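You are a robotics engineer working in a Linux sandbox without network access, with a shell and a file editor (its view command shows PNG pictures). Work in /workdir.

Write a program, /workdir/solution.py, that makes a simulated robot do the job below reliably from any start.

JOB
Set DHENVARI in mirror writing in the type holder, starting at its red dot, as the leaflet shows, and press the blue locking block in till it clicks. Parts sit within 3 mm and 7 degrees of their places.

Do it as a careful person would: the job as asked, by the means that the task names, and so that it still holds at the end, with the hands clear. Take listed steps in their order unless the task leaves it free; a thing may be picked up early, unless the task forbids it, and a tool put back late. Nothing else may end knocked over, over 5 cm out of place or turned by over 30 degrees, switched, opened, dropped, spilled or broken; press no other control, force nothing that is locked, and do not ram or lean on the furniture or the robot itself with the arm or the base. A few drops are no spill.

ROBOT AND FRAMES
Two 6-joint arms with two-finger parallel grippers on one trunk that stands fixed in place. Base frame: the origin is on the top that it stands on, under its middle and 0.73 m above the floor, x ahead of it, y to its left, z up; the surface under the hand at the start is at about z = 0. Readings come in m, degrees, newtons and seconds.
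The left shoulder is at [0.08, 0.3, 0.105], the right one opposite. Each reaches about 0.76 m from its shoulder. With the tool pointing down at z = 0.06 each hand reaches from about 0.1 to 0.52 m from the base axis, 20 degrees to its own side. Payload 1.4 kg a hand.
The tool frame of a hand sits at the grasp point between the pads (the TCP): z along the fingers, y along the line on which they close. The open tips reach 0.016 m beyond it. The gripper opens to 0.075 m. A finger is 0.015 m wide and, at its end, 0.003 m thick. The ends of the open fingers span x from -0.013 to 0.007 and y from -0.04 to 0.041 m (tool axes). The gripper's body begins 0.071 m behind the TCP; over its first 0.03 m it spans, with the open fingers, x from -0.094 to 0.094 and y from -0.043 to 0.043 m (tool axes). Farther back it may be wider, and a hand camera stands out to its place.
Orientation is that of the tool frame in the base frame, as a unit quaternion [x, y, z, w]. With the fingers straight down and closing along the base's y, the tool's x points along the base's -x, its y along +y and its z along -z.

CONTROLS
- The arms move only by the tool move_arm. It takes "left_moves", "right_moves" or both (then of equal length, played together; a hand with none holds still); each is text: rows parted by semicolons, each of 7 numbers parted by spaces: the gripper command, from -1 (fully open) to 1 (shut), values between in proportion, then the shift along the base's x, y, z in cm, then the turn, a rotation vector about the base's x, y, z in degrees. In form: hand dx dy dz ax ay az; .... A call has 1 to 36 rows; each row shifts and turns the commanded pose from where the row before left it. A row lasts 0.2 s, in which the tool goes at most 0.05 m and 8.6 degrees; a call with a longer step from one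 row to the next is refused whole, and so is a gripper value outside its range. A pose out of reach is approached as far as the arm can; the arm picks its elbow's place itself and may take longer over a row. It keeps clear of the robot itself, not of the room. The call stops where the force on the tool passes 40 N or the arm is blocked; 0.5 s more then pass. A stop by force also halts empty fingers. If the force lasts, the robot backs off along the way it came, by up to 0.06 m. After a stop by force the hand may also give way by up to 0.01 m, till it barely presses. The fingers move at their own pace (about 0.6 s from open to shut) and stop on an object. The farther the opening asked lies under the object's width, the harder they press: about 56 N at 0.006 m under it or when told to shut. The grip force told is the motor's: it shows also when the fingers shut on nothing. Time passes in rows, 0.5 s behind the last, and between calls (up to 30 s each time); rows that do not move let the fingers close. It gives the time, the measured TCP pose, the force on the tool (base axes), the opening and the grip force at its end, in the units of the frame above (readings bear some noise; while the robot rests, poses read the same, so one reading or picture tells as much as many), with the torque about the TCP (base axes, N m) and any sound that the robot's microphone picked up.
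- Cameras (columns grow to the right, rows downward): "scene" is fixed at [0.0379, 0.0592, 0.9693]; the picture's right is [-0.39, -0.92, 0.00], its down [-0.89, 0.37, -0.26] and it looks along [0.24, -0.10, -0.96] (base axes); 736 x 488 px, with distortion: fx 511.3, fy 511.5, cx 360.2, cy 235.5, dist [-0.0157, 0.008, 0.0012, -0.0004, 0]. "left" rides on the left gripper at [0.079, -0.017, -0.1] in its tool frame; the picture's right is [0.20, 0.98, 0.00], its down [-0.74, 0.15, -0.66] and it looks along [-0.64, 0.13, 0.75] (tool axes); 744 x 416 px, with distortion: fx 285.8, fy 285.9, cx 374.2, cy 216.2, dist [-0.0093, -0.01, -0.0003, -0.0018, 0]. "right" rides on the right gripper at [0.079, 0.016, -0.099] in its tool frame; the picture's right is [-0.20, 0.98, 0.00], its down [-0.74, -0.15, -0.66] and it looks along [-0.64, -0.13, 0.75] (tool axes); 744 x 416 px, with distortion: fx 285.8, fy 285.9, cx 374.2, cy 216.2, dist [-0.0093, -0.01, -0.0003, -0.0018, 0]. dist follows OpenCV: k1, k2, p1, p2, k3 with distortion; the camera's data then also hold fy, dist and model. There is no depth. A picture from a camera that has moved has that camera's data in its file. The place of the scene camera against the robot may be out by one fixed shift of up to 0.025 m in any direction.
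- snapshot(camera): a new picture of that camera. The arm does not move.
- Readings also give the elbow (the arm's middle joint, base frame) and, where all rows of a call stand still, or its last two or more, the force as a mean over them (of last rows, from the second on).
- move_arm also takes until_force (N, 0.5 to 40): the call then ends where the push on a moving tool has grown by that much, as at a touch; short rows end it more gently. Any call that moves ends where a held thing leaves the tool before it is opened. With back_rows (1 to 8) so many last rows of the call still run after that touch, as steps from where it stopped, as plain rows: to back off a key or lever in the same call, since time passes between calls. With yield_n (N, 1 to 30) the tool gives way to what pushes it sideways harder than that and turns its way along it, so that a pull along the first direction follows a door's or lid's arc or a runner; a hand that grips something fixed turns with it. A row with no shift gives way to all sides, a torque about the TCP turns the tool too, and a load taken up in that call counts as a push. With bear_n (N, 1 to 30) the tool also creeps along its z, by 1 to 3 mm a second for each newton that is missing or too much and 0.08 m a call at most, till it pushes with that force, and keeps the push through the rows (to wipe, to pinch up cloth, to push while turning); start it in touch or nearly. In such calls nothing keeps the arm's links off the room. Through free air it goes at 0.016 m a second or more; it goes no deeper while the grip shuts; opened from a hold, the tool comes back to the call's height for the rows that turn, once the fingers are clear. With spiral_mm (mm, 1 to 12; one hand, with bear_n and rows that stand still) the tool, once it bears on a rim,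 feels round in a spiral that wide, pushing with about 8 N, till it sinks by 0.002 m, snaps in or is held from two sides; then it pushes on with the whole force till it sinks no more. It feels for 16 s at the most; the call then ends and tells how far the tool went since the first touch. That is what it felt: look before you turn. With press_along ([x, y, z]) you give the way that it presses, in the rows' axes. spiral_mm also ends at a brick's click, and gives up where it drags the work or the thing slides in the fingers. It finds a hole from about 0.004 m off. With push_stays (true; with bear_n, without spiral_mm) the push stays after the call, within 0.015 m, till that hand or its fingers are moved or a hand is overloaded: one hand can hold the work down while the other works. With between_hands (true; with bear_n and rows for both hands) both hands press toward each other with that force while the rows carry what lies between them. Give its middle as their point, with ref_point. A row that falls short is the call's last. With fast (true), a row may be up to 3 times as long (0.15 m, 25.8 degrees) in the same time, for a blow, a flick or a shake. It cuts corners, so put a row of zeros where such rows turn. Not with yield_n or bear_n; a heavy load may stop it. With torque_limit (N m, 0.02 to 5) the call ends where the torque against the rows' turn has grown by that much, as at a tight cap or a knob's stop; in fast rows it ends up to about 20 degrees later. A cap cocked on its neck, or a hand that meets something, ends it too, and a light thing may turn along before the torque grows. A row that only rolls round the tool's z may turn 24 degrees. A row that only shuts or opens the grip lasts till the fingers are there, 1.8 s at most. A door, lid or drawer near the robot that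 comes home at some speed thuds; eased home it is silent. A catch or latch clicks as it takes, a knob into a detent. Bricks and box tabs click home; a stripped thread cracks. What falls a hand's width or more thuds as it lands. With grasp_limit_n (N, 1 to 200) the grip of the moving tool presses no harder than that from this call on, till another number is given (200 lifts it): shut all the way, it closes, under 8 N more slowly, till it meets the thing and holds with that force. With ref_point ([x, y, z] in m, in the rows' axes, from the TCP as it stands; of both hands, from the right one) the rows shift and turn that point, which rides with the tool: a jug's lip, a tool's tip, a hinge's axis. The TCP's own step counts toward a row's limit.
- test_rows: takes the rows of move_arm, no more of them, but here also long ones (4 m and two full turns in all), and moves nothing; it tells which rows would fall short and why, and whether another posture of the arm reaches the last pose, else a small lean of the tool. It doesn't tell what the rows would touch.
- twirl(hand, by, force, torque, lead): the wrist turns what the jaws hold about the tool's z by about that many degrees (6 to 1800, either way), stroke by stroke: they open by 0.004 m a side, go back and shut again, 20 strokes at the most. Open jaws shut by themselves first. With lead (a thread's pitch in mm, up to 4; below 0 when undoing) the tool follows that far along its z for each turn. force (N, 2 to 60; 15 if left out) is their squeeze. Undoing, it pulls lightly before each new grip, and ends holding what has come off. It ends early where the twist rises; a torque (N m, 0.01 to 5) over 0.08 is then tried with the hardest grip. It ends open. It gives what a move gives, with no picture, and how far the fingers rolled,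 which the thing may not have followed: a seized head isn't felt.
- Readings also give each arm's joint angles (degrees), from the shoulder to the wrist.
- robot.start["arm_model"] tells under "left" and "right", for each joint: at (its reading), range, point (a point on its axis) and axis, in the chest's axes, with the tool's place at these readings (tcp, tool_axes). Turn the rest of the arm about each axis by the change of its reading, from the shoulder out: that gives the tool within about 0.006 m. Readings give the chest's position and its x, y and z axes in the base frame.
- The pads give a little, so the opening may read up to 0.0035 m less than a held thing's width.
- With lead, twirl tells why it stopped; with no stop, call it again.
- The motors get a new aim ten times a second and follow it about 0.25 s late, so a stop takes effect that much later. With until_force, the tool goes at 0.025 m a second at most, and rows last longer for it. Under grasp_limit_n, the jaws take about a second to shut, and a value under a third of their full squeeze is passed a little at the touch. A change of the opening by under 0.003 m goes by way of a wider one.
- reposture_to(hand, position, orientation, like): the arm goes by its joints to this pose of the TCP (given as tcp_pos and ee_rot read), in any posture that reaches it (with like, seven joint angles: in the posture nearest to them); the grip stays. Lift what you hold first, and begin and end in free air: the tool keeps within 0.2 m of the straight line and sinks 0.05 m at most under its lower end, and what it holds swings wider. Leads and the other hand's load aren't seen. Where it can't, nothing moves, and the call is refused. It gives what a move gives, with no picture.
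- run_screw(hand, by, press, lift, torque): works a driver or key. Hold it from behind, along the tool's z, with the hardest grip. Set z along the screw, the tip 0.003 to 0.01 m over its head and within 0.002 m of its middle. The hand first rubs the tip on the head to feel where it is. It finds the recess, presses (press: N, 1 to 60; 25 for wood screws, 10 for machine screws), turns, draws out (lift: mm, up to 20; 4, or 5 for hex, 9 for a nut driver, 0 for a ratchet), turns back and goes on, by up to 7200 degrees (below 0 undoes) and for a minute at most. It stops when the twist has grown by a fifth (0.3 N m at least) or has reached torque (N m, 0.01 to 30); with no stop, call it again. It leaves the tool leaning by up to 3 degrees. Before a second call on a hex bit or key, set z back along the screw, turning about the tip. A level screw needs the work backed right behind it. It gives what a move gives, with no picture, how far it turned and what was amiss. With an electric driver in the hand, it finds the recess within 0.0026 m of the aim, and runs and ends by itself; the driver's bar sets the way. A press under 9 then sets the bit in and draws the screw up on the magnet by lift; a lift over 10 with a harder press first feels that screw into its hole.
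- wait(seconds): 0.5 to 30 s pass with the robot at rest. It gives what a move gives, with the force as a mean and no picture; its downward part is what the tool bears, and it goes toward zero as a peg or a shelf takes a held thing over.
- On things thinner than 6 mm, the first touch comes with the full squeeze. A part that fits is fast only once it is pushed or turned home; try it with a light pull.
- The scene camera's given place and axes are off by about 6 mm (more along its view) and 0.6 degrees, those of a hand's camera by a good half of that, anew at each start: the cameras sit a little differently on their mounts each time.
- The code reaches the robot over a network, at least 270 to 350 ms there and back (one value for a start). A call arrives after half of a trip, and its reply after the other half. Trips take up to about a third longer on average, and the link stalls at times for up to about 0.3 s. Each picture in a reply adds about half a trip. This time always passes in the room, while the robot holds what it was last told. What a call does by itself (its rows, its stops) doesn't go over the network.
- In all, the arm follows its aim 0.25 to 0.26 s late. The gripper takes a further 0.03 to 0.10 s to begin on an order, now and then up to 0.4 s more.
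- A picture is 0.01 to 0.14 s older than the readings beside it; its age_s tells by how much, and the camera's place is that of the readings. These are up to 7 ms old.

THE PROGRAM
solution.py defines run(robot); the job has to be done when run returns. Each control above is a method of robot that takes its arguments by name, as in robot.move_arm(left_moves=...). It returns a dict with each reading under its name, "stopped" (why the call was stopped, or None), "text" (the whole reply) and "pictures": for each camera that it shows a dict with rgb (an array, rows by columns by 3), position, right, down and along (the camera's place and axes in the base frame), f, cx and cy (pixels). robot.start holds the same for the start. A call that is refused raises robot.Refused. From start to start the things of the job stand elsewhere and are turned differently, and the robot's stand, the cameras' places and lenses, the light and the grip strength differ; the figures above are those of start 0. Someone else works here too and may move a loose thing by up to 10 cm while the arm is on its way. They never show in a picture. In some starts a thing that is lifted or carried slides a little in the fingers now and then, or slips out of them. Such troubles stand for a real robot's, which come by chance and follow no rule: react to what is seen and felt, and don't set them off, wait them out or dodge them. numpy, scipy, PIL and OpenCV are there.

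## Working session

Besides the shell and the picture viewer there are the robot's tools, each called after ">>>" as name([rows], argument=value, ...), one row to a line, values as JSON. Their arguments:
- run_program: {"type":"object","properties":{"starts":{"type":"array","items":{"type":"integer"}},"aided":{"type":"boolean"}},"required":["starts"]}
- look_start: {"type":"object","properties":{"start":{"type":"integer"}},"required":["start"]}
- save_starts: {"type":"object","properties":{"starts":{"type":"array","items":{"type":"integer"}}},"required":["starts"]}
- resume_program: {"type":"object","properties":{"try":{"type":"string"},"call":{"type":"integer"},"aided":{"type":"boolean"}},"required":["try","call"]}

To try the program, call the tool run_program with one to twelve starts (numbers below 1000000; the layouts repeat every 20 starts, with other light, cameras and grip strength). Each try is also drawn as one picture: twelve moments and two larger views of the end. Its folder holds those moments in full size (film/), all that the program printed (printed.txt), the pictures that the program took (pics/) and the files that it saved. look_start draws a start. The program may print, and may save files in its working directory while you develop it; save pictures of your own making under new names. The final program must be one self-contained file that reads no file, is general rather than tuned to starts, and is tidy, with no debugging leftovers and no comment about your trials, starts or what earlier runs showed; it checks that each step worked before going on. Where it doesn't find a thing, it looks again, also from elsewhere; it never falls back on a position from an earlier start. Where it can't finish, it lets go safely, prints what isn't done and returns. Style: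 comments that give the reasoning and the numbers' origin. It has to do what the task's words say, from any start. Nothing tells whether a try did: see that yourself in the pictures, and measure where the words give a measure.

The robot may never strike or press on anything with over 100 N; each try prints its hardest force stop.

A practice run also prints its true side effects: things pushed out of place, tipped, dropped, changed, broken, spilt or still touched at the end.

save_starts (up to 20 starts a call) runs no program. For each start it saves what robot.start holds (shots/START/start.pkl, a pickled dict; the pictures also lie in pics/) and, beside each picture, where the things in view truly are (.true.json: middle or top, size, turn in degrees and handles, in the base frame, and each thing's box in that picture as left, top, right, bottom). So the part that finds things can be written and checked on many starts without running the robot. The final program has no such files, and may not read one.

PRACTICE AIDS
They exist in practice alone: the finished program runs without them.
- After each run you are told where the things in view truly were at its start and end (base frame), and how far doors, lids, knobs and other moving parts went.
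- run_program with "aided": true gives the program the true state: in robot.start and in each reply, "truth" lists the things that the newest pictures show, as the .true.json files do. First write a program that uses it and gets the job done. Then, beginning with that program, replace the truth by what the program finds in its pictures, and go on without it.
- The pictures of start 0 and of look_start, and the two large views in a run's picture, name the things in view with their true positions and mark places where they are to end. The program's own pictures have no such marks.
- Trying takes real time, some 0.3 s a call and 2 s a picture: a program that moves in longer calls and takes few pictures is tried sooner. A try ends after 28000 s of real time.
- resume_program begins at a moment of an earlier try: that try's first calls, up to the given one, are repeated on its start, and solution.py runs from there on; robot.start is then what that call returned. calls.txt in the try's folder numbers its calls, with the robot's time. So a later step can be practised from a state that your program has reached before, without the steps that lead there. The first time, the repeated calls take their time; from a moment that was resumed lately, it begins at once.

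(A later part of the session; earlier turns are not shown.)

```bash
cd /workdir; cat src/e_plan.py src/f_move.py
```

```text
# ------------------------------------------------------------------------------- planning
FULLY_OPEN = 75 * MM
HOVER = 66 * MM                           # height of the lowest point in transit: 18 mm over the set type
PAD = np.array([-1.5, 0, 9]) * MM         # middle of the pads' gripping end, in tool axes
SHALLOW_TIPS = HOLDER_TOP - SLOT_FLOOR + 3 * MM   # tips this high on a part stay clear of the holder
STEEPEST = 42 * DEG                       # beyond this tilt the gripper's body would meet the table
TYPE_AXES = rot_z(-90 * DEG)              # letters stand up toward the handle
SPOTS = np.array([(x, y * 0.05, 0) for x in (-0.125, -0.065, -0.02, 0.025, 0.07) for y in range(-6, 7)])


def gripper_points():
    """Points on the shut gripper (tool axes), the side each opens to, and the room each needs."""
    rows = []
    for z in np.array([16, 12, 8, 4, 0, -5, -11, -18, -26, -35, -44, -54, -66]) * MM:
        x0, x1, thick = (np.interp(-z, -FINGER_SECTIONS[:, 0], FINGER_SECTIONS[:, i]) for i in (1, 2, 3))
        count = min(int((x1 - x0) / (4.5 * MM)) + 2, 7)
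        rows += [(x, side * y, z, side, max(-z, 0) / 15)
                 for x in np.linspace(x0, x1, count) for y in (0, thick) for side in (-1, 1)]
    across = np.linspace(-46, 46, 7) * MM
    rows += [(x * MM, y, -68 * MM, 0, 4 * MM) for x in (-94, -75, -55, -30, 5) for y in across]
    rows += [(x * MM, y, z * MM, 0, 4 * MM) for x, z in ((94, -85), (62, -80), (100, -110), (-94, -105), (-90, -170))
             for y in across]
    rows = np.array(rows)
    return rows[:, :3], rows[:, 3:4] * (0, 0.5, 0), rows[:, 4]


GRIPPER_POINTS, GRIPPER_SIDES, GRIPPER_ROOM = gripper_points()


def lowest_point(R, held=None):
    """Height of the lowest point of the gripper and its load over the TCP."""
    points = GRIPPER_POINTS if held is None else np.vstack([GRIPPER_POINTS, held.corners()])
    return (points @ R[2]).min()


def hovering(tool, held=None):
    return Pose((*tool.p[:2], HOVER - lowest_point(tool.R, held)), tool.R)


class Room:
    """Boxes that the gripper must keep out of; their sizes include the room to be left."""

    def __init__(self, robot_frame, parts):
        def upright(x, y, top, room):
            return Pose((np.mean(x), np.mean(y), 0)), np.array([np.ptp(x), np.ptp(y), 2 * top]) / 2 + room

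        boxes = [upright((-1, 1), (-1, 1), 0, 1 * MM),
                 upright(BOARD_X, (-BOARD_HALF_Y, BOARD_HALF_Y), BOARD_TOP, 1.4 * MM),
                 upright((-HOLDER_HALF[0], HOLDER_HALF[0]), (-HOLDER_HALF[1], HOLDER_HALF[1]), HOLDER_TOP, 1.4 * MM),
                 upright((0.04, 0.132), (-0.011, 0.011), HOLDER_TOP, 2 * MM),
                 upright((RAIL_X, BOARD_X[1]), (-BOARD_HALF_Y, BOARD_HALF_Y), RAIL_TOP, 2 * MM),
                 # The leaflet leans back by 27 degrees from behind the rail; cloths lie beside it.
                 (Pose((BOARD_X[1], 0, 0), rot([0, 25 * DEG, 0])) * Pose((0.5, 0, 0)), (0.5, 1, 1))]
        # The scene camera's mast and the arms' own feet.
        boxes += [(robot_frame * Pose(place), (half, half, 0.3))
                  for place, half in (((0.015, 0, 0), 0.052), ((0.05, 0.3, 0), 0.065), ((0.05, -0.3, 0), 0.065))]
        boxes += [(part.pose, part.kind.size / 2 + 2.5 * MM) for part in parts]
        self.parts = list(parts)
        self.centres = np.array([pose.p for pose, _ in boxes])
        self.axes = np.array([pose.R for pose, _ in boxes])
        self.halves = np.array([half for _, half in boxes])

    def distances(self, points):
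        """Each point's distance from the nearest box (negative inside one)."""
        beyond = np.abs((points - self.centres[:, None]) @ self.axes) - self.halves[:, None]
        return (norm(np.maximum(beyond, 0)) + np.minimum(beyond.max(-1), 0)).min(0)

    def clearance(self, tool, jaws):
        return (self.distances(tool.apply(GRIPPER_POINTS + jaws * GRIPPER_SIDES)) - GRIPPER_ROOM).min()

    def free_spots(self):
        """Level places to put a part down on, well apart from the other parts."""
        spots = SPOTS + ground(SPOTS)[:, None] * UP
        ring = np.array([rot_z(step * 45 * DEG)[:, 0] for step in range(8)]) * 22 * MM
        level = (ground(spots[:, None] + ring) == spots[:, 2:]).all(1) & (spots[:, 2] <= BOARD_TOP)
        return [spot for spot in spots[level] if all(norm((part.pose.p - spot)[:2]) > 45 * MM for part in self.parts)]


class Grasp:
    """One way for an arm to hold a part that rests at pose, with the jaws along one of its axes."""

    def __init__(self, arm, kind, pose, axis, side, tilt):
        closing = side * pose.R[:, axis]
        R = pointing_down(np.arctan2(-closing[0], closing[1]), tilt)
        foot, lowest = pose.p[2] - half_height(kind, pose.R), (GRIPPER_POINTS[:16] @ R[2]).min()
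        p = pose.p - R @ PAD
        self.for_slot = axis == 1 and pose.R[2, 2] > 0.9 and abs(tilt) < 35 * DEG
        if self.for_slot:
            # No finger may stand out beyond the side (+x) that is to meet the slug before it.
            p[2] = foot + SHALLOW_TIPS - lowest
            fingers = GRIPPER_POINTS @ R.T + p - pose.p
            overhang = (fingers[fingers[:, 2] < foot + 25 * MM - pose.p[2]] @ pose.R[:, 0]).max() - kind.size[0] / 2
            p -= max(overhang + 1.5 * MM, 0) * pose.R[:, 0]
        else:
            p[2] = max(p[2], foot + 2.5 * MM - lowest)
        self.arm, self.tool, self.tilt, self.width = arm, Pose(p, R), tilt, kind.size[axis]
        self.held = Part(kind, self.tool.inverse() * pose)
        self.choice = (axis, side, tilt)
        self.jaws = self.width + 14 * MM

    def trouble(self, room, tool, spare):
        """How awkward it is to have the part at this tool pose, or None if it cannot be done."""
        margin = self.arm.margin(tool)
        if margin < spare or self.arm.margin(hovering(tool, self.held)) < spare:
            return None
        for play, cost in ((14 * MM, 0), (8 * MM, 3)):
            if room.clearance(tool, self.width + play) > 0:
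                return cost + max(1 - margin / (12 * DEG), 0), self.width + play
        return None

    def reaches_slot(self, place):
        tool = Pose(place, TYPE_AXES) * self.held.pose.inverse()
        # Seating a part takes the arm up to 15 mm to either side of its place.
        poses = [hovering(tool, self.held)] + [tool.shifted((12 * MM, y, 0)) for y in (-15 * MM, 15 * MM)]
        return self.for_slot and all(self.arm.margin(pose) > 6 * DEG for pose in poses)


def put_pose(held, spot, yaw, tilt):
    """The tool's pose that has the held part on the spot."""
    R = pointing_down(yaw, tilt)
    return Pose(spot + half_height(held.kind, R @ held.pose.R) * UP - R @ held.pose.p, R)


def plan_move(arms, room, part, place):
    """The first move on the best way to get a part into the slot at place (None: just face up).

    A hand rolls only 236 degrees, and each arm reaches only some of the slot, so a part may
    have to be put down and taken anew. A lying part is stood up by taking it with the hand
    tilted one way and putting it down tilted the other. Returns the grasp and the (spot, yaw,
    tilt) to put the part down with, that being None for the slot; or None if there is no way."""
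    queue, order, done = [], itertools.count(), set()
    kind, spots = part.kind, room.free_spots()

    def push(cost, step, *arguments):
        heapq.heappush(queue, (cost, next(order), step, arguments))

    def rest(cost, pose, first):
        if place is None and pose.R[2, 2] > 0.9:
            return first
        for arm, axis, side, tilt in itertools.product(arms, range(3), (1, -1), (0, 14, -14, 27, -27, 41, -41)):
            if abs(pose.R[2, axis]) < 0.5:
                push(cost + abs(tilt) / 14, take, pose, (arm, axis, side, tilt * DEG), first)

    def take(cost, pose, choice, first):
        arm, axis, side, tilt = choice
        key = (arm.hand, axis, side, tilt, *np.round(pose.R[2]))
        if key in done:
            return None
        grasp = Grasp(arm, kind, pose, axis, side, tilt)
        trouble = grasp.trouble(room, grasp.tool, (8 if first else 4) * DEG)
        if trouble:
            done.add(key)
            cost, grasp.jaws = cost + trouble[0], trouble[1]
            if place is not None and grasp.reaches_slot(place):
                push(cost, lambda _: first or (grasp, None))
            # Every further move is one more chance to drop the part, so it counts the most.
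            tilts = [tilt] + ([tilt - np.sign(tilt) * 90 * DEG] if abs(tilt) > 35 * DEG else [])
            for spot, step, new_tilt in itertools.product(spots, range(12), tilts):
                way = norm(spot - pose.p) + norm(spot[:2] - (-0.05, 0))
                push(cost + 10 + 3 * way, put, grasp, (spot, step * 30 * DEG, new_tilt), first)

    def put(cost, grasp, goal, first):
        spot, yaw, tilt = goal
        pose = put_pose(grasp.held, spot, yaw, tilt) * grasp.held.pose
        key = (*spot, *np.round(pose.R.ravel(), 1))
        # A part let go a few degrees short of upright drops onto its foot.
        goal = (spot, yaw, np.clip(tilt, -STEEPEST, STEEPEST))
        trouble = key not in done and grasp.trouble(room, put_pose(grasp.held, *goal), 8 * DEG)
        if trouble:
            done.add(key)
            push(cost + trouble[0], rest, pose, first or (grasp, goal))

    for turn in range(1 + kind.symmetric):
        push(0, rest, part.pose * Pose(R=rot_z(turn * np.pi)), None)
    while queue and queue[0][0] < 70:
        cost, _, step, arguments = heapq.heappop(queue)
        result = step(cost, *arguments)
        if result:
            return result
    return None


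def plan_drag(arms, room, part):
    """For a part hemmed in too closely for a square grip: any grip at all, and a way out.

    Returns the arm, the tool's pose, the opening and the shift; or None."""
    points = part.corners()
    low, top = points[:, 2].min(), points[:, 2].max()
    ways_out = [rot_z(step * 30 * DEG)[:, 0] * 25 * MM for step in range(12)]
    lifted = part.pose.apply(EDGE_POINTS.reshape(-1, 3) * part.kind.size)
    lifted = lifted[lifted[:, 2] > low + 6 * MM]
    # The ground is left out of the comparison by looking at the upper half only.
    shift = max(ways_out, key=lambda way: sum(np.minimum(room.distances(lifted + share * way), 0.02).mean()
                                              for share in (0.3, 0.6, 1)))
    options = []
    for arm, step, tilt, aside in itertools.product(arms, range(24), (0, -14, 14, -27, 27, -38), (0, -4, 4)):
        R = pointing_down(step * 15 * DEG, tilt * DEG)
        tool = Pose(part.pose.p - R @ PAD + np.cross(R[:, 1], UP) * aside * MM, R)
        tool.p[2] = max(top - 10 * MM, low + 2.5 * MM) - lowest_point(R)
        if min(arm.margin(tool), arm.margin(hovering(tool)), arm.margin(tool.shifted(shift))) > 4 * DEG:
            jaws = np.ptp(points @ R[:, 1]) + 7 * MM
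            free = min(room.clearance(tool, jaws), room.clearance(tool.shifted(shift), jaws), 2 * MM)
            skew = np.arccos(min(np.abs(R[:, 1] @ part.pose.R).max(), 1))
            options.append((free - skew / DEG * 0.04 * MM - abs(aside) * 0.2 * MM - abs(tilt) * 0.01 * MM,
                            free, (arm, tool, jaws, shift)))
    _, free, drag = max(options, key=lambda option: option[0], default=(0, -1, None))
    return drag if free > -2 * MM else None


# ------------------------------------------------------------------------------- moving
class Setback(Exception):
    """A step did not turn out as it should; the part is looked for and tried again."""


# The joints' friction holds the arm up to 0.7 degrees short of its aim. A dying shake about
# the aim (degrees, times a weight for each joint) leaves it within about 0.5 mm instead.
SHAKE = np.outer([1.6, -1.4, 1.2, -1.0, 0.8, -0.6, 0.4, 0], [0.5, 1, -1, 0.8, 0.7, 0.7]) * DEG


class Arm:
    """One arm: keeps track of what it was told, moves it and tells where it truly is."""

    def __init__(self, robot, hand):
        self.robot, self.hand = robot, hand
        self.model = ArmModel(robot.start, hand)
        self.touch_up = Pose()       # what the latest picture adds to the calibrated model
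        self.jaws = FULLY_OPEN       # the opening asked for
        self.held = None             # the part between the fingers, in tool axes
        self.droop = np.zeros(6)     # how far from its aim the arm comes to rest
        self.read(robot.start)
        self.aim = self.q

    def read(self, reply):
        turn = Rotation.from_quat(reply[self.hand + "_ee_rot"]).as_matrix()
        self.q = self.model.solve(Pose(reply[self.hand + "_tcp_pos"], turn))
        self.opening = reply[self.hand + "_opening"]

    def pose(self):
        return self.touch_up * self.model.true_pose(self.q)

    def aimed_pose(self):
        return self.touch_up * self.model.true_pose(self.aim + self.droop)

    def margin(self, pose):
        return self.model.margin(self.model.true_solve(pose, with_sag=False))

    def joints(self, pose):
        q = self.model.true_solve(self.touch_up.inverse() * pose)
        if self.model.margin(q) < -1 * DEG:
            raise Setback(f"the {self.hand} arm cannot reach a pose")
        return q - self.droop

    def line(self, *legs):
        """Joint angles along straight legs, each given as (tool pose, rows)."""
        path, start = [], self.aimed_pose()
        for end, rows in legs:
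            twist = end.minus(start)
            rows = max(rows, int(norm(twist[:3]) / 0.025 + 1), int(norm(twist[3:]) / (5 * DEG) + 1))
            path += [self.joints(start.moved(twist * (row + 1) / rows)) for row in range(rows)]
            start = end
        return path

    def play(self, path, settle=0.0, **options):
        """Moves through the joint angles, a row each, then shakes with that strength; gives the reply."""
        path = list(path) + (list(path[-1] + settle * SHAKE) if settle else [])
        low, high = self.model.range.T   # an aim beyond a stop would be cut short unnoticed
        path = [np.clip(q, low + 0.2 * DEG, high - 0.2 * DEG) for q in path]
        for first in range(0, len(path), 36):
            poses = [self.model.read_pose(q) for q in [self.aim] + path[first:first + 36]]
            steps = np.array([after.minus(before) for before, after in zip(poses, poses[1:])])
            if norm(steps[:, :3]).max() > 0.048 or norm(steps[:, 3:]).max() > 8.4 * DEG:
                options["fast"] = True
            rows = np.c_[np.full(len(steps), 1 - 2 * self.jaws / FULLY_OPEN), steps[:, :3] * 100, steps[:, 3:] / DEG]
            text = ";".join(" ".join(f"{value:.4f}" for value in row) for row in rows)
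            reply = self.robot.move_arm(**{self.hand + "_moves": text}, **options)
            self.read(reply)
            self.aim = path[first:first + 36][-1]
            log("play", self.hand, len(rows), "t", reply["clock"], "tcp", self.pose().p * 1e3, "off", self.pose().minus(self.aimed_pose()) / np.r_[[MM] * 3, [DEG] * 3], "F", reply[self.hand + "_wrist_force"], "op", self.opening, reply["stopped"] or "", reply.get("sound", ""))
            if reply["stopped"]:
                self.aim = self.q - self.droop
                raise Setback(f"the {self.hand} arm was stopped: {reply['stopped']}")
        if settle >= 1:
            self.droop += 0.6 * (self.q - self.aim - self.droop)
        return reply

    def move(self, *legs, **options):
        return self.play(self.line(*legs), **options)

    def set_jaws(self, opening):
        self.jaws = min(opening, FULLY_OPEN)
        return self.play([self.aim])

    def rising(self):
        """The way straight up to the height of transit."""
        here = self.aimed_pose()
        over = hovering(here, self.held)
        rise = over.p[2] - here.p[2]
        return self.line((here.shifted(0.2 * rise * UP), 1), (over, 2), (over, 1)) if rise > 4 * MM else []

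    def travel(self, goal, room, settle=1.0):
        """Rises, then goes to a pose at or over the height of transit on the freest of a few arcs."""
        path = self.rising()
        start, end = path[-1] if path else self.aim, self.joints(goal)
        twist = self.model.read_pose(end).minus(self.model.read_pose(start))
        # Up to 60 mm or 18 degrees a row, with a gentle start and end.
        rows = int(1.5 * max(norm(twist[:3]) / 0.055, np.abs(end - start).sum() / (22 * DEG))) + 2
        foot = self.model.true_base().apply(self.model.points[0])
        ways = []
        for inward in (0, 0.04, -0.04, 0.08, 0.13):
            poses = []
            for share in (1 - np.cos(np.linspace(0, np.pi, rows + 1)[1:-1])) / 2:
                pose = self.touch_up * self.model.true_pose(start + share * (end - start) + self.droop)
                toward = (foot - pose.p) * (1, 1, 0)
                pose.p += inward * np.sin(np.pi * share) * toward / norm(toward)
                pose.p[2] = max(pose.p[2], hovering(pose, self.held).p[2])
                poses.append(pose)
            if min(self.margin(pose) for pose in poses) > 0.5 * DEG:
                free = min(room.clearance(pose, self.jaws) for pose in poses)
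                ways.append((min(free, 12 * MM) - 0.02 * abs(inward), poses))
                if free >= 12 * MM:
                    break
        free, poses = max(ways, key=lambda way: way[0], default=(-1, None))
        if free < -4 * MM:
            raise Setback(f"the {self.hand} arm has no free way")
        self.play(path + [self.joints(pose) for pose in poses] + [end], settle)
```

```bash
cd /workdir; cat src/g_look.py src/h_job.py; cat dev/debug.py dev/build.py dev/lib.py
```

```text
# ------------------------------------------------------------------------------- looking
# The region to be searched, as cells of 20 mm: the board and the table round its open sides.
CELLS = np.array([(x, y, 0) for x in np.arange(-0.17, 0.16, 0.02) for y in np.arange(-0.40, 0.41, 0.02)])
CELLS[:, 2] = ground(CELLS) + 12 * MM
CLEAR_RAY = np.array([-0.36, 0, 0.93])   # tool axes: from the camera to the ground in the open part of its picture


class Bench:
    """The arms, what is known of the parts, and the looking that keeps it up to date."""

    def __init__(self, robot):
        self.robot = robot
        self.arms = [Arm(robot, hand) for hand in HANDS]
        self.parts = []                            # every part seen, except the one in a hand
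        self.row = []                              # names of those that sit in the slot
        self.unseen = np.ones(len(CELLS), bool)
        self.busy = []                             # arms that are not parked

    def part(self, name):
        return next((part for part in self.parts if part.kind.name == name), None)

    def room(self, without=None):
        return Room(self.arms[0].model.true_base(), [part for part in self.parts if part is not without])

    def park(self, arm):
        """Takes an arm out to its own side, where it is in nobody's way."""
        side = np.sign(arm.model.points[0, 1])
        place = Pose((0.27, side * 0.47, 0.11), pointing_down(side * 40 * DEG))
        arm.travel(arm.model.true_base() * place, self.room(), settle=0)
        self.busy = [other for other in self.busy if other is not arm]

    def go(self, arm, goal, settle=0.0):
        for other in self.busy:
            if other is not arm:
                self.park(other)
        self.busy = [arm]
        arm.travel(goal, self.room(), settle)

    def snapshot(self, arm):
        """A picture from where the model has the camera, and how unsure that pose is."""
        reply = self.robot.snapshot(camera=arm.hand)
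        view = View(reply["pictures"][arm.hand])
        log_picture(reply)
        model = arm.model
        arm.q = model.solve(view.pose * model.mount.inverse())
        on_hand = view.at(model.true_mount())
        for hull in gripper_hulls(arm.opening):
            on_hand.hide(hull, 2 if model.mount_sighting[0].any() else 12)
        view.pose, rates = model.camera(arm.q)
        return view, rates @ model.covariance @ rates.T + PLAY

    def locate(self, arm, view, covariance, hanging_free=True):
        """Corrects the view's pose by the kit's edges, and learns about the arm from it."""
        edges = view.at(view.pose)
        edges.free = view.free.copy()
        for part in self.parts:
            edges.hide(part.corners(), 2)
        if arm.held:
            edges.hide(arm.model.true_pose(arm.q).apply(arm.held.corners()), 5)
        fit = fit_kit(edges, covariance)
        matched = fit is not None and fit[3] > 0.5
        log("locate", arm.hand, fit and round(fit[3], 2), fit and fit[0].minus(view.pose) / np.r_[[MM] * 3, [DEG] * 3])
        if matched:
            view.pose = fit[0]
            if hanging_free:
                arm.model.sightings.append((arm.q, *fit[:3]))
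                arm.model.calibrate()
        arm.touch_up = view.pose * arm.model.camera(arm.q)[0].inverse()
        return matched

    def look(self, arm, hanging_free=True):
        """Takes a picture and updates what is known; gives its finder and the parts seen in it."""
        view, covariance = self.snapshot(arm)
        self.locate(arm, view, covariance, hanging_free)
        finder = PartFinder(view)
        seen = []
        if arm.held:
            self.measure_held(arm, finder)
            finder.view = view = view.at(view.pose)
            view.free = view.free.copy()
            view.hide(arm.pose().apply(arm.held.corners()), 5)
        for part in self.parts:
            if self.follow(finder, part):
                seen.append(part)
        for new in finder.find_all(seen):
            if self.admit(new, seen, arm.held):
                seen.append(new)
        self.unseen &= ~self.covered(view)
        log_parts(self, seen, finder)
        return finder, seen

    @staticmethod
    def follow(finder, part):
        """Checks that a part is where it was, and measures it anew if this picture is better."""
        view = finder.view
        toward = view.pose.p - part.pose.p
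        if norm(toward) > 0.27 or view.sees(part.pose.apply(EDGE_POINTS * part.kind.size)).mean() < 0.45:
            return False
        readable = part.kind.name in SLUGS and part.pose.R[:, 2] @ toward > 0.35 * norm(toward)
        kind = part.kind if readable else part.kind.blank()
        new = refine([finder], kind, part.pose, steps=(2, 1, 0.5, 0.25, 0.12))[1]
        letter, outline = finder.scores(new)
        if letter < 0.84 if readable else outline < 0.5:
            return False
        if new.distance < part.distance + 0.02 or norm(new.pose.p - part.pose.p) > 3 * MM:
            part.pose, part.distance = new.pose, new.distance
        return True

    def admit(self, new, seen, held):
        """Adds a newly found part, unless it contradicts what is better known."""
        name = new.kind.name
        settled = self.row + [part.kind.name for part in seen + ([held] if held else [])]
        if name != "?" and name in settled:
            return False
        near = [part for part in self.parts if norm(part.pose.p - new.pose.p) < (16 if name == "?" else 9) * MM]
        if any(part.kind.name not in ("?", name) and (name == "?" or part.distance < new.distance or part in seen)
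               for part in near):
            return False
        self.parts = [part for part in self.parts if part not in near and (name == "?" or part.kind.name != name)]
        self.parts.append(new)
        return True

    def measure_held(self, arm, finder):
        """Measures how the part sits between the pads: it can slide on them and swing."""
        tool, kind = arm.pose(), arm.held.kind
        guess = tool * arm.held.pose
        toward = finder.view.pose.p - guess.p
        if kind is not BLOCK and guess.R[:, 2] @ toward < 0.3 * norm(toward):
            kind = kind.blank()
        x, y, z = tool.R.T
        freedoms = np.array([[*x * MM, 0, 0, 0], [*y * 0.4 * MM, 0, 0, 0], [*z * MM, 0, 0, 0], [0, 0, 0, *y * 3 * DEG]])

        def cost(p, R):
            # One picture hardly tells distance, so the least slide that fits is believed.
            swing = Rotation.from_matrix(R @ guess.R.T).magnitude()
            return (np.abs((p - guess.p) @ tool.R) / MM @ (0.008, 0.02, 0.005)) + 0.002 * swing / DEG

        new = refine([finder], kind, guess, freedoms, (3, 1.5, 0.7, 0.3, 0.15), cost)[1]
        letter, outline = finder.scores(new)
        log("held", arm.held.kind.name, "%.2f %.2f" % (letter, outline), (tool.inverse() * new.pose).minus(arm.held.pose) / np.r_[[MM] * 3, [DEG] * 3], "now", (tool.inverse() * new.pose).p / MM)
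        if letter > 0.75 if kind.name in SLUGS else outline > 0.4:
            arm.held = Part(arm.held.kind, tool.inverse() * new.pose, new.distance)
        else:
            arm.held.distance = np.inf

    @staticmethod
    def covered(view):
        """The cells in which a part would show whole, near and steeply enough to be read."""
        toward = view.pose.p - CELLS
        whole = view.sees(CELLS[:, None] + corners(np.array([30, 30, 24]) * MM)).all(1)
        return whole & (norm(toward) < 0.27) & (toward[:, 2] > 0.62 * norm(toward))

    def viewpoint(self, arm, target, yaw, tilt, height=HOVER):
        """A pose that has the target in the open part of the picture, or None."""
        tool = hovering(Pose(R=pointing_down(yaw, tilt))).shifted((height - HOVER) * UP)
        camera, ray = tool.apply(arm.model.mount.p), tool.R @ CLEAR_RAY
        tool.p[:2] = (target - camera - ray * (target[2] - camera[2]) / ray[2])[:2]
        inward = (arm.model.true_base().apply(arm.model.points[0]) - tool.p) * (1, 1, 0)
        room = self.room()
        for back in (0, 0.02, 0.04, 0.06):
            pose = tool.shifted(back * inward / norm(inward))
            if arm.margin(pose) > 5 * DEG and room.clearance(pose, FULLY_OPEN) > 8 * MM:
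                return pose
        return None

    def find_kit(self):
        """Looks along the table for the red dot, which ties the kit's frame to the robot's."""
        for arm, x, y in [(self.arms[y < 0], x, y) for x, y in
                          ((0.27, -0.04), (0.27, 0.1), (0.35, -0.1), (0.35, 0.1), (0.27, -0.25), (0.27, 0.25))]:
            out = np.linspace(arm.aim, arm.joints(Pose((x, y, 0.11), pointing_down(0))), 13)
            arm.play(out[1:])
            view, covariance = self.snapshot(arm)
            for pixel, turn in itertools.product(find_red_dots(view), (0, 4, -4, 8, -8, 12, -12)):
                kit = Pose(view.on_plane(pixel, HOLDER_TOP), rot_z(turn * DEG)) * Pose(-RED_DOT)
                # Once the dot is laid on its place, mostly the camera's turn about it is unsure.
                arm.model.base = kit.inverse()
                view_in_kit = view.at(kit.inverse() * view.pose)
                if self.locate(arm, view_in_kit, covariance):
                    dot_there = norm(view_in_kit.project(RED_DOT) - pixel) < 4
                    if dot_there:
                        self.arms[arm is self.arms[0]].model.base = arm.model.true_base()
                        self.busy = [arm] + [other for other in self.arms if other is not arm]
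                        return
                arm.model, arm.touch_up = ArmModel(self.robot.start, arm.hand), Pose()
            arm.play(out[-2::-1])
        raise Setback("the type holder was not found")

    def calibrate(self, arm):
        """Pictures of the holder with the hand turned in different ways tell the arm's errors."""
        side = np.sign(arm.model.points[0, 1])
        views = []
        for yaw, tilt, height in ((0, 0, 0.09), (-45, 0, HOVER), (-90, 15, 0.08), (-90, -15, HOVER), (-130, 0, 0.08),
                                  (40, 0, 0.08), (-20, -15, 0.08), (-70, 0, 0.09), (20, -15, HOVER)):
            poses = (self.viewpoint(arm, (0, side * y, HOLDER_TOP), side * yaw * DEG, tilt * DEG, height)
                     for y in (0.0, 0.05, 0.1))
            pose = next((pose for pose in poses if pose), None)
            if pose is None:
                continue
            self.go(arm, pose)
            view, covariance = self.snapshot(arm)
            self.locate(arm, view, covariance)
            views.append(view)
            if len(views) >= 5 and len(arm.model.sightings) >= 4 and arm.model.sight_fingertips(views, arm.opening):
                log("errors", arm.hand, arm.model.errors / np.r_[[DEG] * 12, [MM] * 3, [DEG] * 3, [MM] * 3, [DEG] * 3])
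                arm.touch_up = Pose()
                return
        if len(arm.model.sightings) < 3:
            raise Setback(f"the {arm.hand} camera does not find the kit's edges")

    def search(self, found):
        """Looks where most is yet unseen, until found() holds or all has been seen."""
        room, options = self.room(), []
        for arm, x, y, yaw in itertools.product(self.arms, np.arange(-0.13, 0.15, 0.055), np.arange(-0.36, 0.37, 0.06),
                                                (0, 50, -50, 100, -100)):
            pose = Pose((x, y, 0.11), pointing_down(yaw * DEG))
            if arm.margin(pose) > 4 * DEG and room.clearance(pose, FULLY_OPEN) > 10 * MM:
                view = View(self.robot.start["pictures"][arm.hand]).at(arm.model.true_mount())
                for hull in gripper_hulls(FULLY_OPEN):
                    view.hide(hull, 6)
                options.append((arm, pose, self.covered(view.at(pose * view.pose))))

        def worth(option):
            arm, pose, cells = option
            way = norm(pose.minus(arm.pose()) * (1, 1, 1, 0.15, 0.15, 0.15)) + 0.4 * (arm not in self.busy)
            return (cells & self.unseen).sum() / (0.7 + way)

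        while not found():
            arm, pose, cells = max(options, key=worth)
            if (cells & self.unseen).sum() < 3:
                return False
            arm.jaws = FULLY_OPEN
            self.go(arm, pose)
            self.look(arm)
            self.unseen &= ~cells
        return True


# ------------------------------------------------------------------------------- the job
WORD = "DHENVARI"


class Typesetter(Bench):
    def place_of(self, kind):
        """Where the middle of the next part belongs."""
        taken = sum(self.part(name).kind.size[0] for name in self.row)
        return np.array([0, -SLOT_HALF[1] + taken + kind.size[0] / 2, SLOT_FLOOR + kind.size[2] / 2])

    def take(self, part, grasp):
        arm = grasp.arm
        part.pose = planned = grasp.tool * grasp.held.pose
        arm.jaws = grasp.jaws + 10 * MM
        self.go(arm, hovering(grasp.tool))
        if part not in self.look(arm)[1]:
            self.parts = [other for other in self.parts if other is not part]
            raise Setback("it is not where it was")
        if norm(part.pose.minus(planned) * (1, 1, 1, 0.04, 0.04, 0.04)) > 8 * MM:
            raise Setback("it has been moved")
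        arm.jaws = grasp.jaws
        tool = Grasp(arm, part.kind, part.pose, *grasp.choice).tool
        arm.move((hovering(tool), 1), (tool.shifted(20 * MM * UP), 2), settle=1)
        arm.move((tool, 4), settle=0.6)
        for _ in range(3):
            if part not in self.look(arm, hanging_free=False)[1]:
                raise Setback("it is not between the fingers")
            tool = Grasp(arm, part.kind, part.pose, *grasp.choice).tool
            miss = tool.minus(arm.pose())
            log("grasp miss", miss / np.r_[[MM] * 3, [DEG] * 3])
            if norm(miss[:3]) > 8 * MM:
                raise Setback("it has been moved")
            if (np.abs(miss[:3] @ tool.R) < np.array([1.5, 2.5, 1.2]) * MM).all():
                break
            arm.move((arm.aimed_pose().shifted(miss[:3]), 1), settle=0.6)
        held = arm.pose().inverse() * part.pose
        arm.set_jaws(0)
        log("gripped", part.kind.name, grasp.width, arm.opening)
        if not -4.5 * MM < arm.opening - grasp.width < 3.5 * MM:
            arm.set_jaws(grasp.jaws)
            raise Setback("the fingers did not shut on it")
        # The pads have turned it square and pushed it to their middle.
        closing = held.R[:, grasp.choice[0]]
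        held = Pose(held.p * (1, 0, 1), rot(np.cross(closing, (0, np.sign(closing[1]), 0))) @ held.R)
        arm.held = Part(part.kind, held)
        self.parts.remove(part)

    def let_go(self, arm, opening):
        pose = arm.pose() * arm.held.pose
        kind, arm.held = arm.held.kind, None
        arm.set_jaws(opening)
        return Part(kind, pose)

    def put_down(self, grasp, goal):
        arm = grasp.arm
        self.go(arm, hovering(put_pose(arm.held, *goal), arm.held))
        self.look(arm)
        tool = put_pose(arm.held, *goal)
        arm.move((hovering(tool, arm.held), 1), (tool.shifted(8 * MM * UP), 3), (tool, 2), settle=0.6)
        part = self.let_go(arm, grasp.width + 14 * MM)
        # It drops onto the face that is nearest to level.
        up = max((sign * axis for axis in part.pose.R.T for sign in (-1, 1)), key=lambda axis: axis[2])
        R = rot(np.cross(up, UP) * np.arccos(min(up[2], 1)) / max(norm(up[:2]), 1e-6)) @ part.pose.R
        part.pose = Pose((*part.pose.p[:2], goal[0][2] + half_height(part.kind, R)), R)
        self.parts.append(part)
        arm.play(arm.rising() or [arm.aim])
        self.look(arm)

    def seat(self, grasp, place):
        arm, kind = grasp.arm, grasp.held.kind
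        foot = Pose(-kind.size[2] / 2 * UP)
        bottom = place + foot.p

        def tool(x, y, z, across=0.0, along=0.0):
            """The tool's pose with the part's foot so many mm from its place, leaning by degrees."""
            R = rot(np.array([-along, across, 0]) * DEG) @ TYPE_AXES
            return Pose(bottom + np.array([x, y, z]) * MM, R) * foot.inverse() * arm.held.pose.inverse()

        def where(tag):
            pose = arm.pose() * arm.held.pose * foot
            log("   ", tag, kind.name, (pose.p - bottom) / MM, rotvec(pose.R @ TYPE_AXES.T) / DEG)
            return (pose.p - bottom) / MM

        gap = 3 if kind is BLOCK else 6
        self.go(arm, hovering(tool(-2, gap, 0, 6), arm.held))
        self.look(arm)
        arm.move((hovering(tool(-2, gap, 0, 6), arm.held), 1), (tool(-2, gap, 17, 6), 3), settle=1)
        where("over")
        self.look(arm)
        where("over seen")
        arm.move((tool(-2, gap, 2, 6), 5))
        where("landed")
        if kind is BLOCK:
            arm.move((tool(-2, -10, 2, 6), 5))
            where("to row")
            gap = -6
        arm.move((tool(10, gap, -2, 6), 6))
        where("to wall")
        arm.move((tool(6, gap, -8, 3), 3), (tool(0, gap, -8, 0), 3))
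        where("down")
        self.look(arm, hanging_free=False)
        where("down seen")
        if kind is BLOCK:
            for depth in (-20, -35, -50):
                arm.move((tool(0, 0, depth), 4))
                where("press")
        else:
            arm.move((tool(0, gap, 1, 0, 3), 2), (tool(0, -12, 0, 0, 3), 7))
            where("slid")
        arm.move((tool(0, -1, 0, 0, 1), 2), settle=0.4)
        where("eased")
        self.let_go(arm, 32 * MM)
        part = Part(kind, Pose(place, TYPE_AXES))
        self.parts.append(part)
        self.row.append(kind.name)
        arm.play(arm.rising())
        self.look(arm)
        log("set", kind.name, part.pose.minus(Pose(place, TYPE_AXES)) / np.r_[[MM] * 3, [DEG] * 3])

    def set_part(self, kind):
        for _ in range(6):
            try:
                self.search(lambda: self.part(kind.name))
                part, place = self.part(kind.name), self.place_of(kind)
                if part is None:
                    return False
                plan = plan_move(self.arms, self.room(part), part, place)
                if plan is None:
                    return False
                grasp, goal = plan
                log("PLAN", kind.name, grasp.arm.hand, grasp.choice, goal)
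                self.take(part, grasp)
                if goal:
                    self.put_down(grasp, goal)
                else:
                    self.seat(grasp, place)
                    return True
            except Setback as setback:
                log("SETBACK", kind.name, setback)
                print(f"{kind.name}: {setback}")
                if any(arm.held for arm in self.arms):
                    return False
        return False

    def work(self):
        self.find_kit()
        for arm in list(self.busy):
            self.calibrate(arm)
        self.search(lambda: len(self.parts) >= 11)
        for kind in [SLUGS[letter] for letter in WORD] + [BLOCK]:
            if not self.set_part(kind):
                print("not set:", kind.name)
                return
        for arm in list(self.busy):
            self.park(arm)


def run(robot):
    Typesetter(robot).work()


import time as _time, traceback as _tb, pickle as _pk
np.set_printoptions(precision=1, suppress=True, linewidth=200)
_S = dict(f=None, n=0, truth=None, org=None, rec=[], call=0)
def log(*a):
    if _S['f'] is None: _S['f'] = open(globals().get('_LOGNAME', 'log.txt'), 'w')
    print('%d|' % _S['call'], *[('%.4f' % x).rstrip('0') if isinstance(x, float) else x for x in a], file=_S['f'], flush=True)
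def log_picture(reply):
    _S['truth'] = reply.get('truth')
def log_parts(b, seen, finder):
    out = []
    for p in seen:
        s = '%s(%.1f %.1f %.1f|%.0f %s|%.2f %.2f)' % (p.kind.name, *(p.pose.p * 1e3), np.degrees(np.arctan2(p.pose.R[1, 0], p.pose.R[0, 0])), 'up' if p.upright() else np.round(p.pose.R[:, 2], 1), *finder.scores(p))
        out.append(s)
    log('seen', ' '.join(out))
    if _S['truth'] and _S['org'] is not None:
        log('true', ' '.join('%s(%.0f %.0f %.0f|%.0f t%.0f)' % ('b' if 'block' in t['name'] else t['name'][7].upper(), *((np.array(t['centre']) - _S['org']) * 1e3), t['yaw'], t['tilt']) for t in _S['truth'] if ('slug' in t['name'] or 'block' in t['name']) and norm(np.array(t['centre']) - _S['org'] - finder.view.pose.p) < 0.27))
class _Proxy:
    def __init__(s, r): s._r = r; s.start = r.start; s.Refused = r.Refused
    def __getattr__(s, name):
        def f(**kw):
            r = getattr(s._r, name)(**kw); _S['call'] += 1
            c = dict(r)
            if c.get('pictures'): c['pictures'] = {k: {a: b for a, b in v.items() if a != 'rgb'} for k, v in c['pictures'].items()}
            _S['rec'].append((name, kw, c))
            extra = [k for k in c if k not in s.start and k not in ('taken', 'truth') and 'mean force' not in k and 'joints allow' not in k]
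            if extra: log('EXTRA', {k: c[k] for k in extra})
            return r
        return f
_run = run
def run(robot):
    for t in robot.start.get('truth') or []:
        if t['name'] == 'type kit board': _S['org'] = np.array([t['centre'][0] - .04, t['centre'][1], 0])
    t0 = _time.process_time()
    try: _run(_Proxy(robot))
    except Exception:
        log(_tb.format_exc()); print(_tb.format_exc()[-600:])
    finally:
        log('cpu', _time.process_time() - t0)
        if '_LOGNAME' not in globals(): _pk.dump((robot.start, _S['rec']), open('rec.pkl', 'wb'))
import glob,sys,re
s=''.join(open(f).read() for f in sorted(glob.glob('/workdir/src/*.py')))
if sys.argv[1]=='dev':
    s+=open('/workdir/dev/debug.py').read()
    for f in sys.argv[2:]: s+=open(f).read()
else: s=''.join(l for l in s.splitlines(True) if not re.match(r'\s*log(_\w+)?\(',l))
compile(s,'solution.py','exec');open('/workdir/solution.py','w').write(s);print(len(s.splitlines()),'lines')
import glob,pickle,sys,time
sys.path.insert(0,'/workdir/dev')
from mont import mont
for f in sorted(glob.glob('/workdir/src/*.py')): exec(compile(open(f).read(),f,'exec'))
np.set_printoptions(precision=2,suppress=True,linewidth=190)
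def load(d):
    st,L=pickle.load(open(f'/workdir/runs/{d}/log.pkl','rb'))
    S=[dict(cam=e[1],pic=e[2]['pictures'][e[1]],truth=e[2].get('truth'),rd=e[3]) for e in L if e[0]=='snap']
    return st,L,S
def bgr(v): return np.ascontiguousarray(v.rgb[:,:,::-1])
def dline(im,v,a,b,col=(0,255,255),k=1):
    P=np.linspace(a,b,40);ok=((P-v.pose.p)@v.pose.R)[:,2]>0.03
    uv=(v.project(P[ok])+0.5)*k-0.5
    if len(uv)>1: cv2.polylines(im,[np.round(uv*16).astype(np.int32)],False,col,1,cv2.LINE_AA,4)
```

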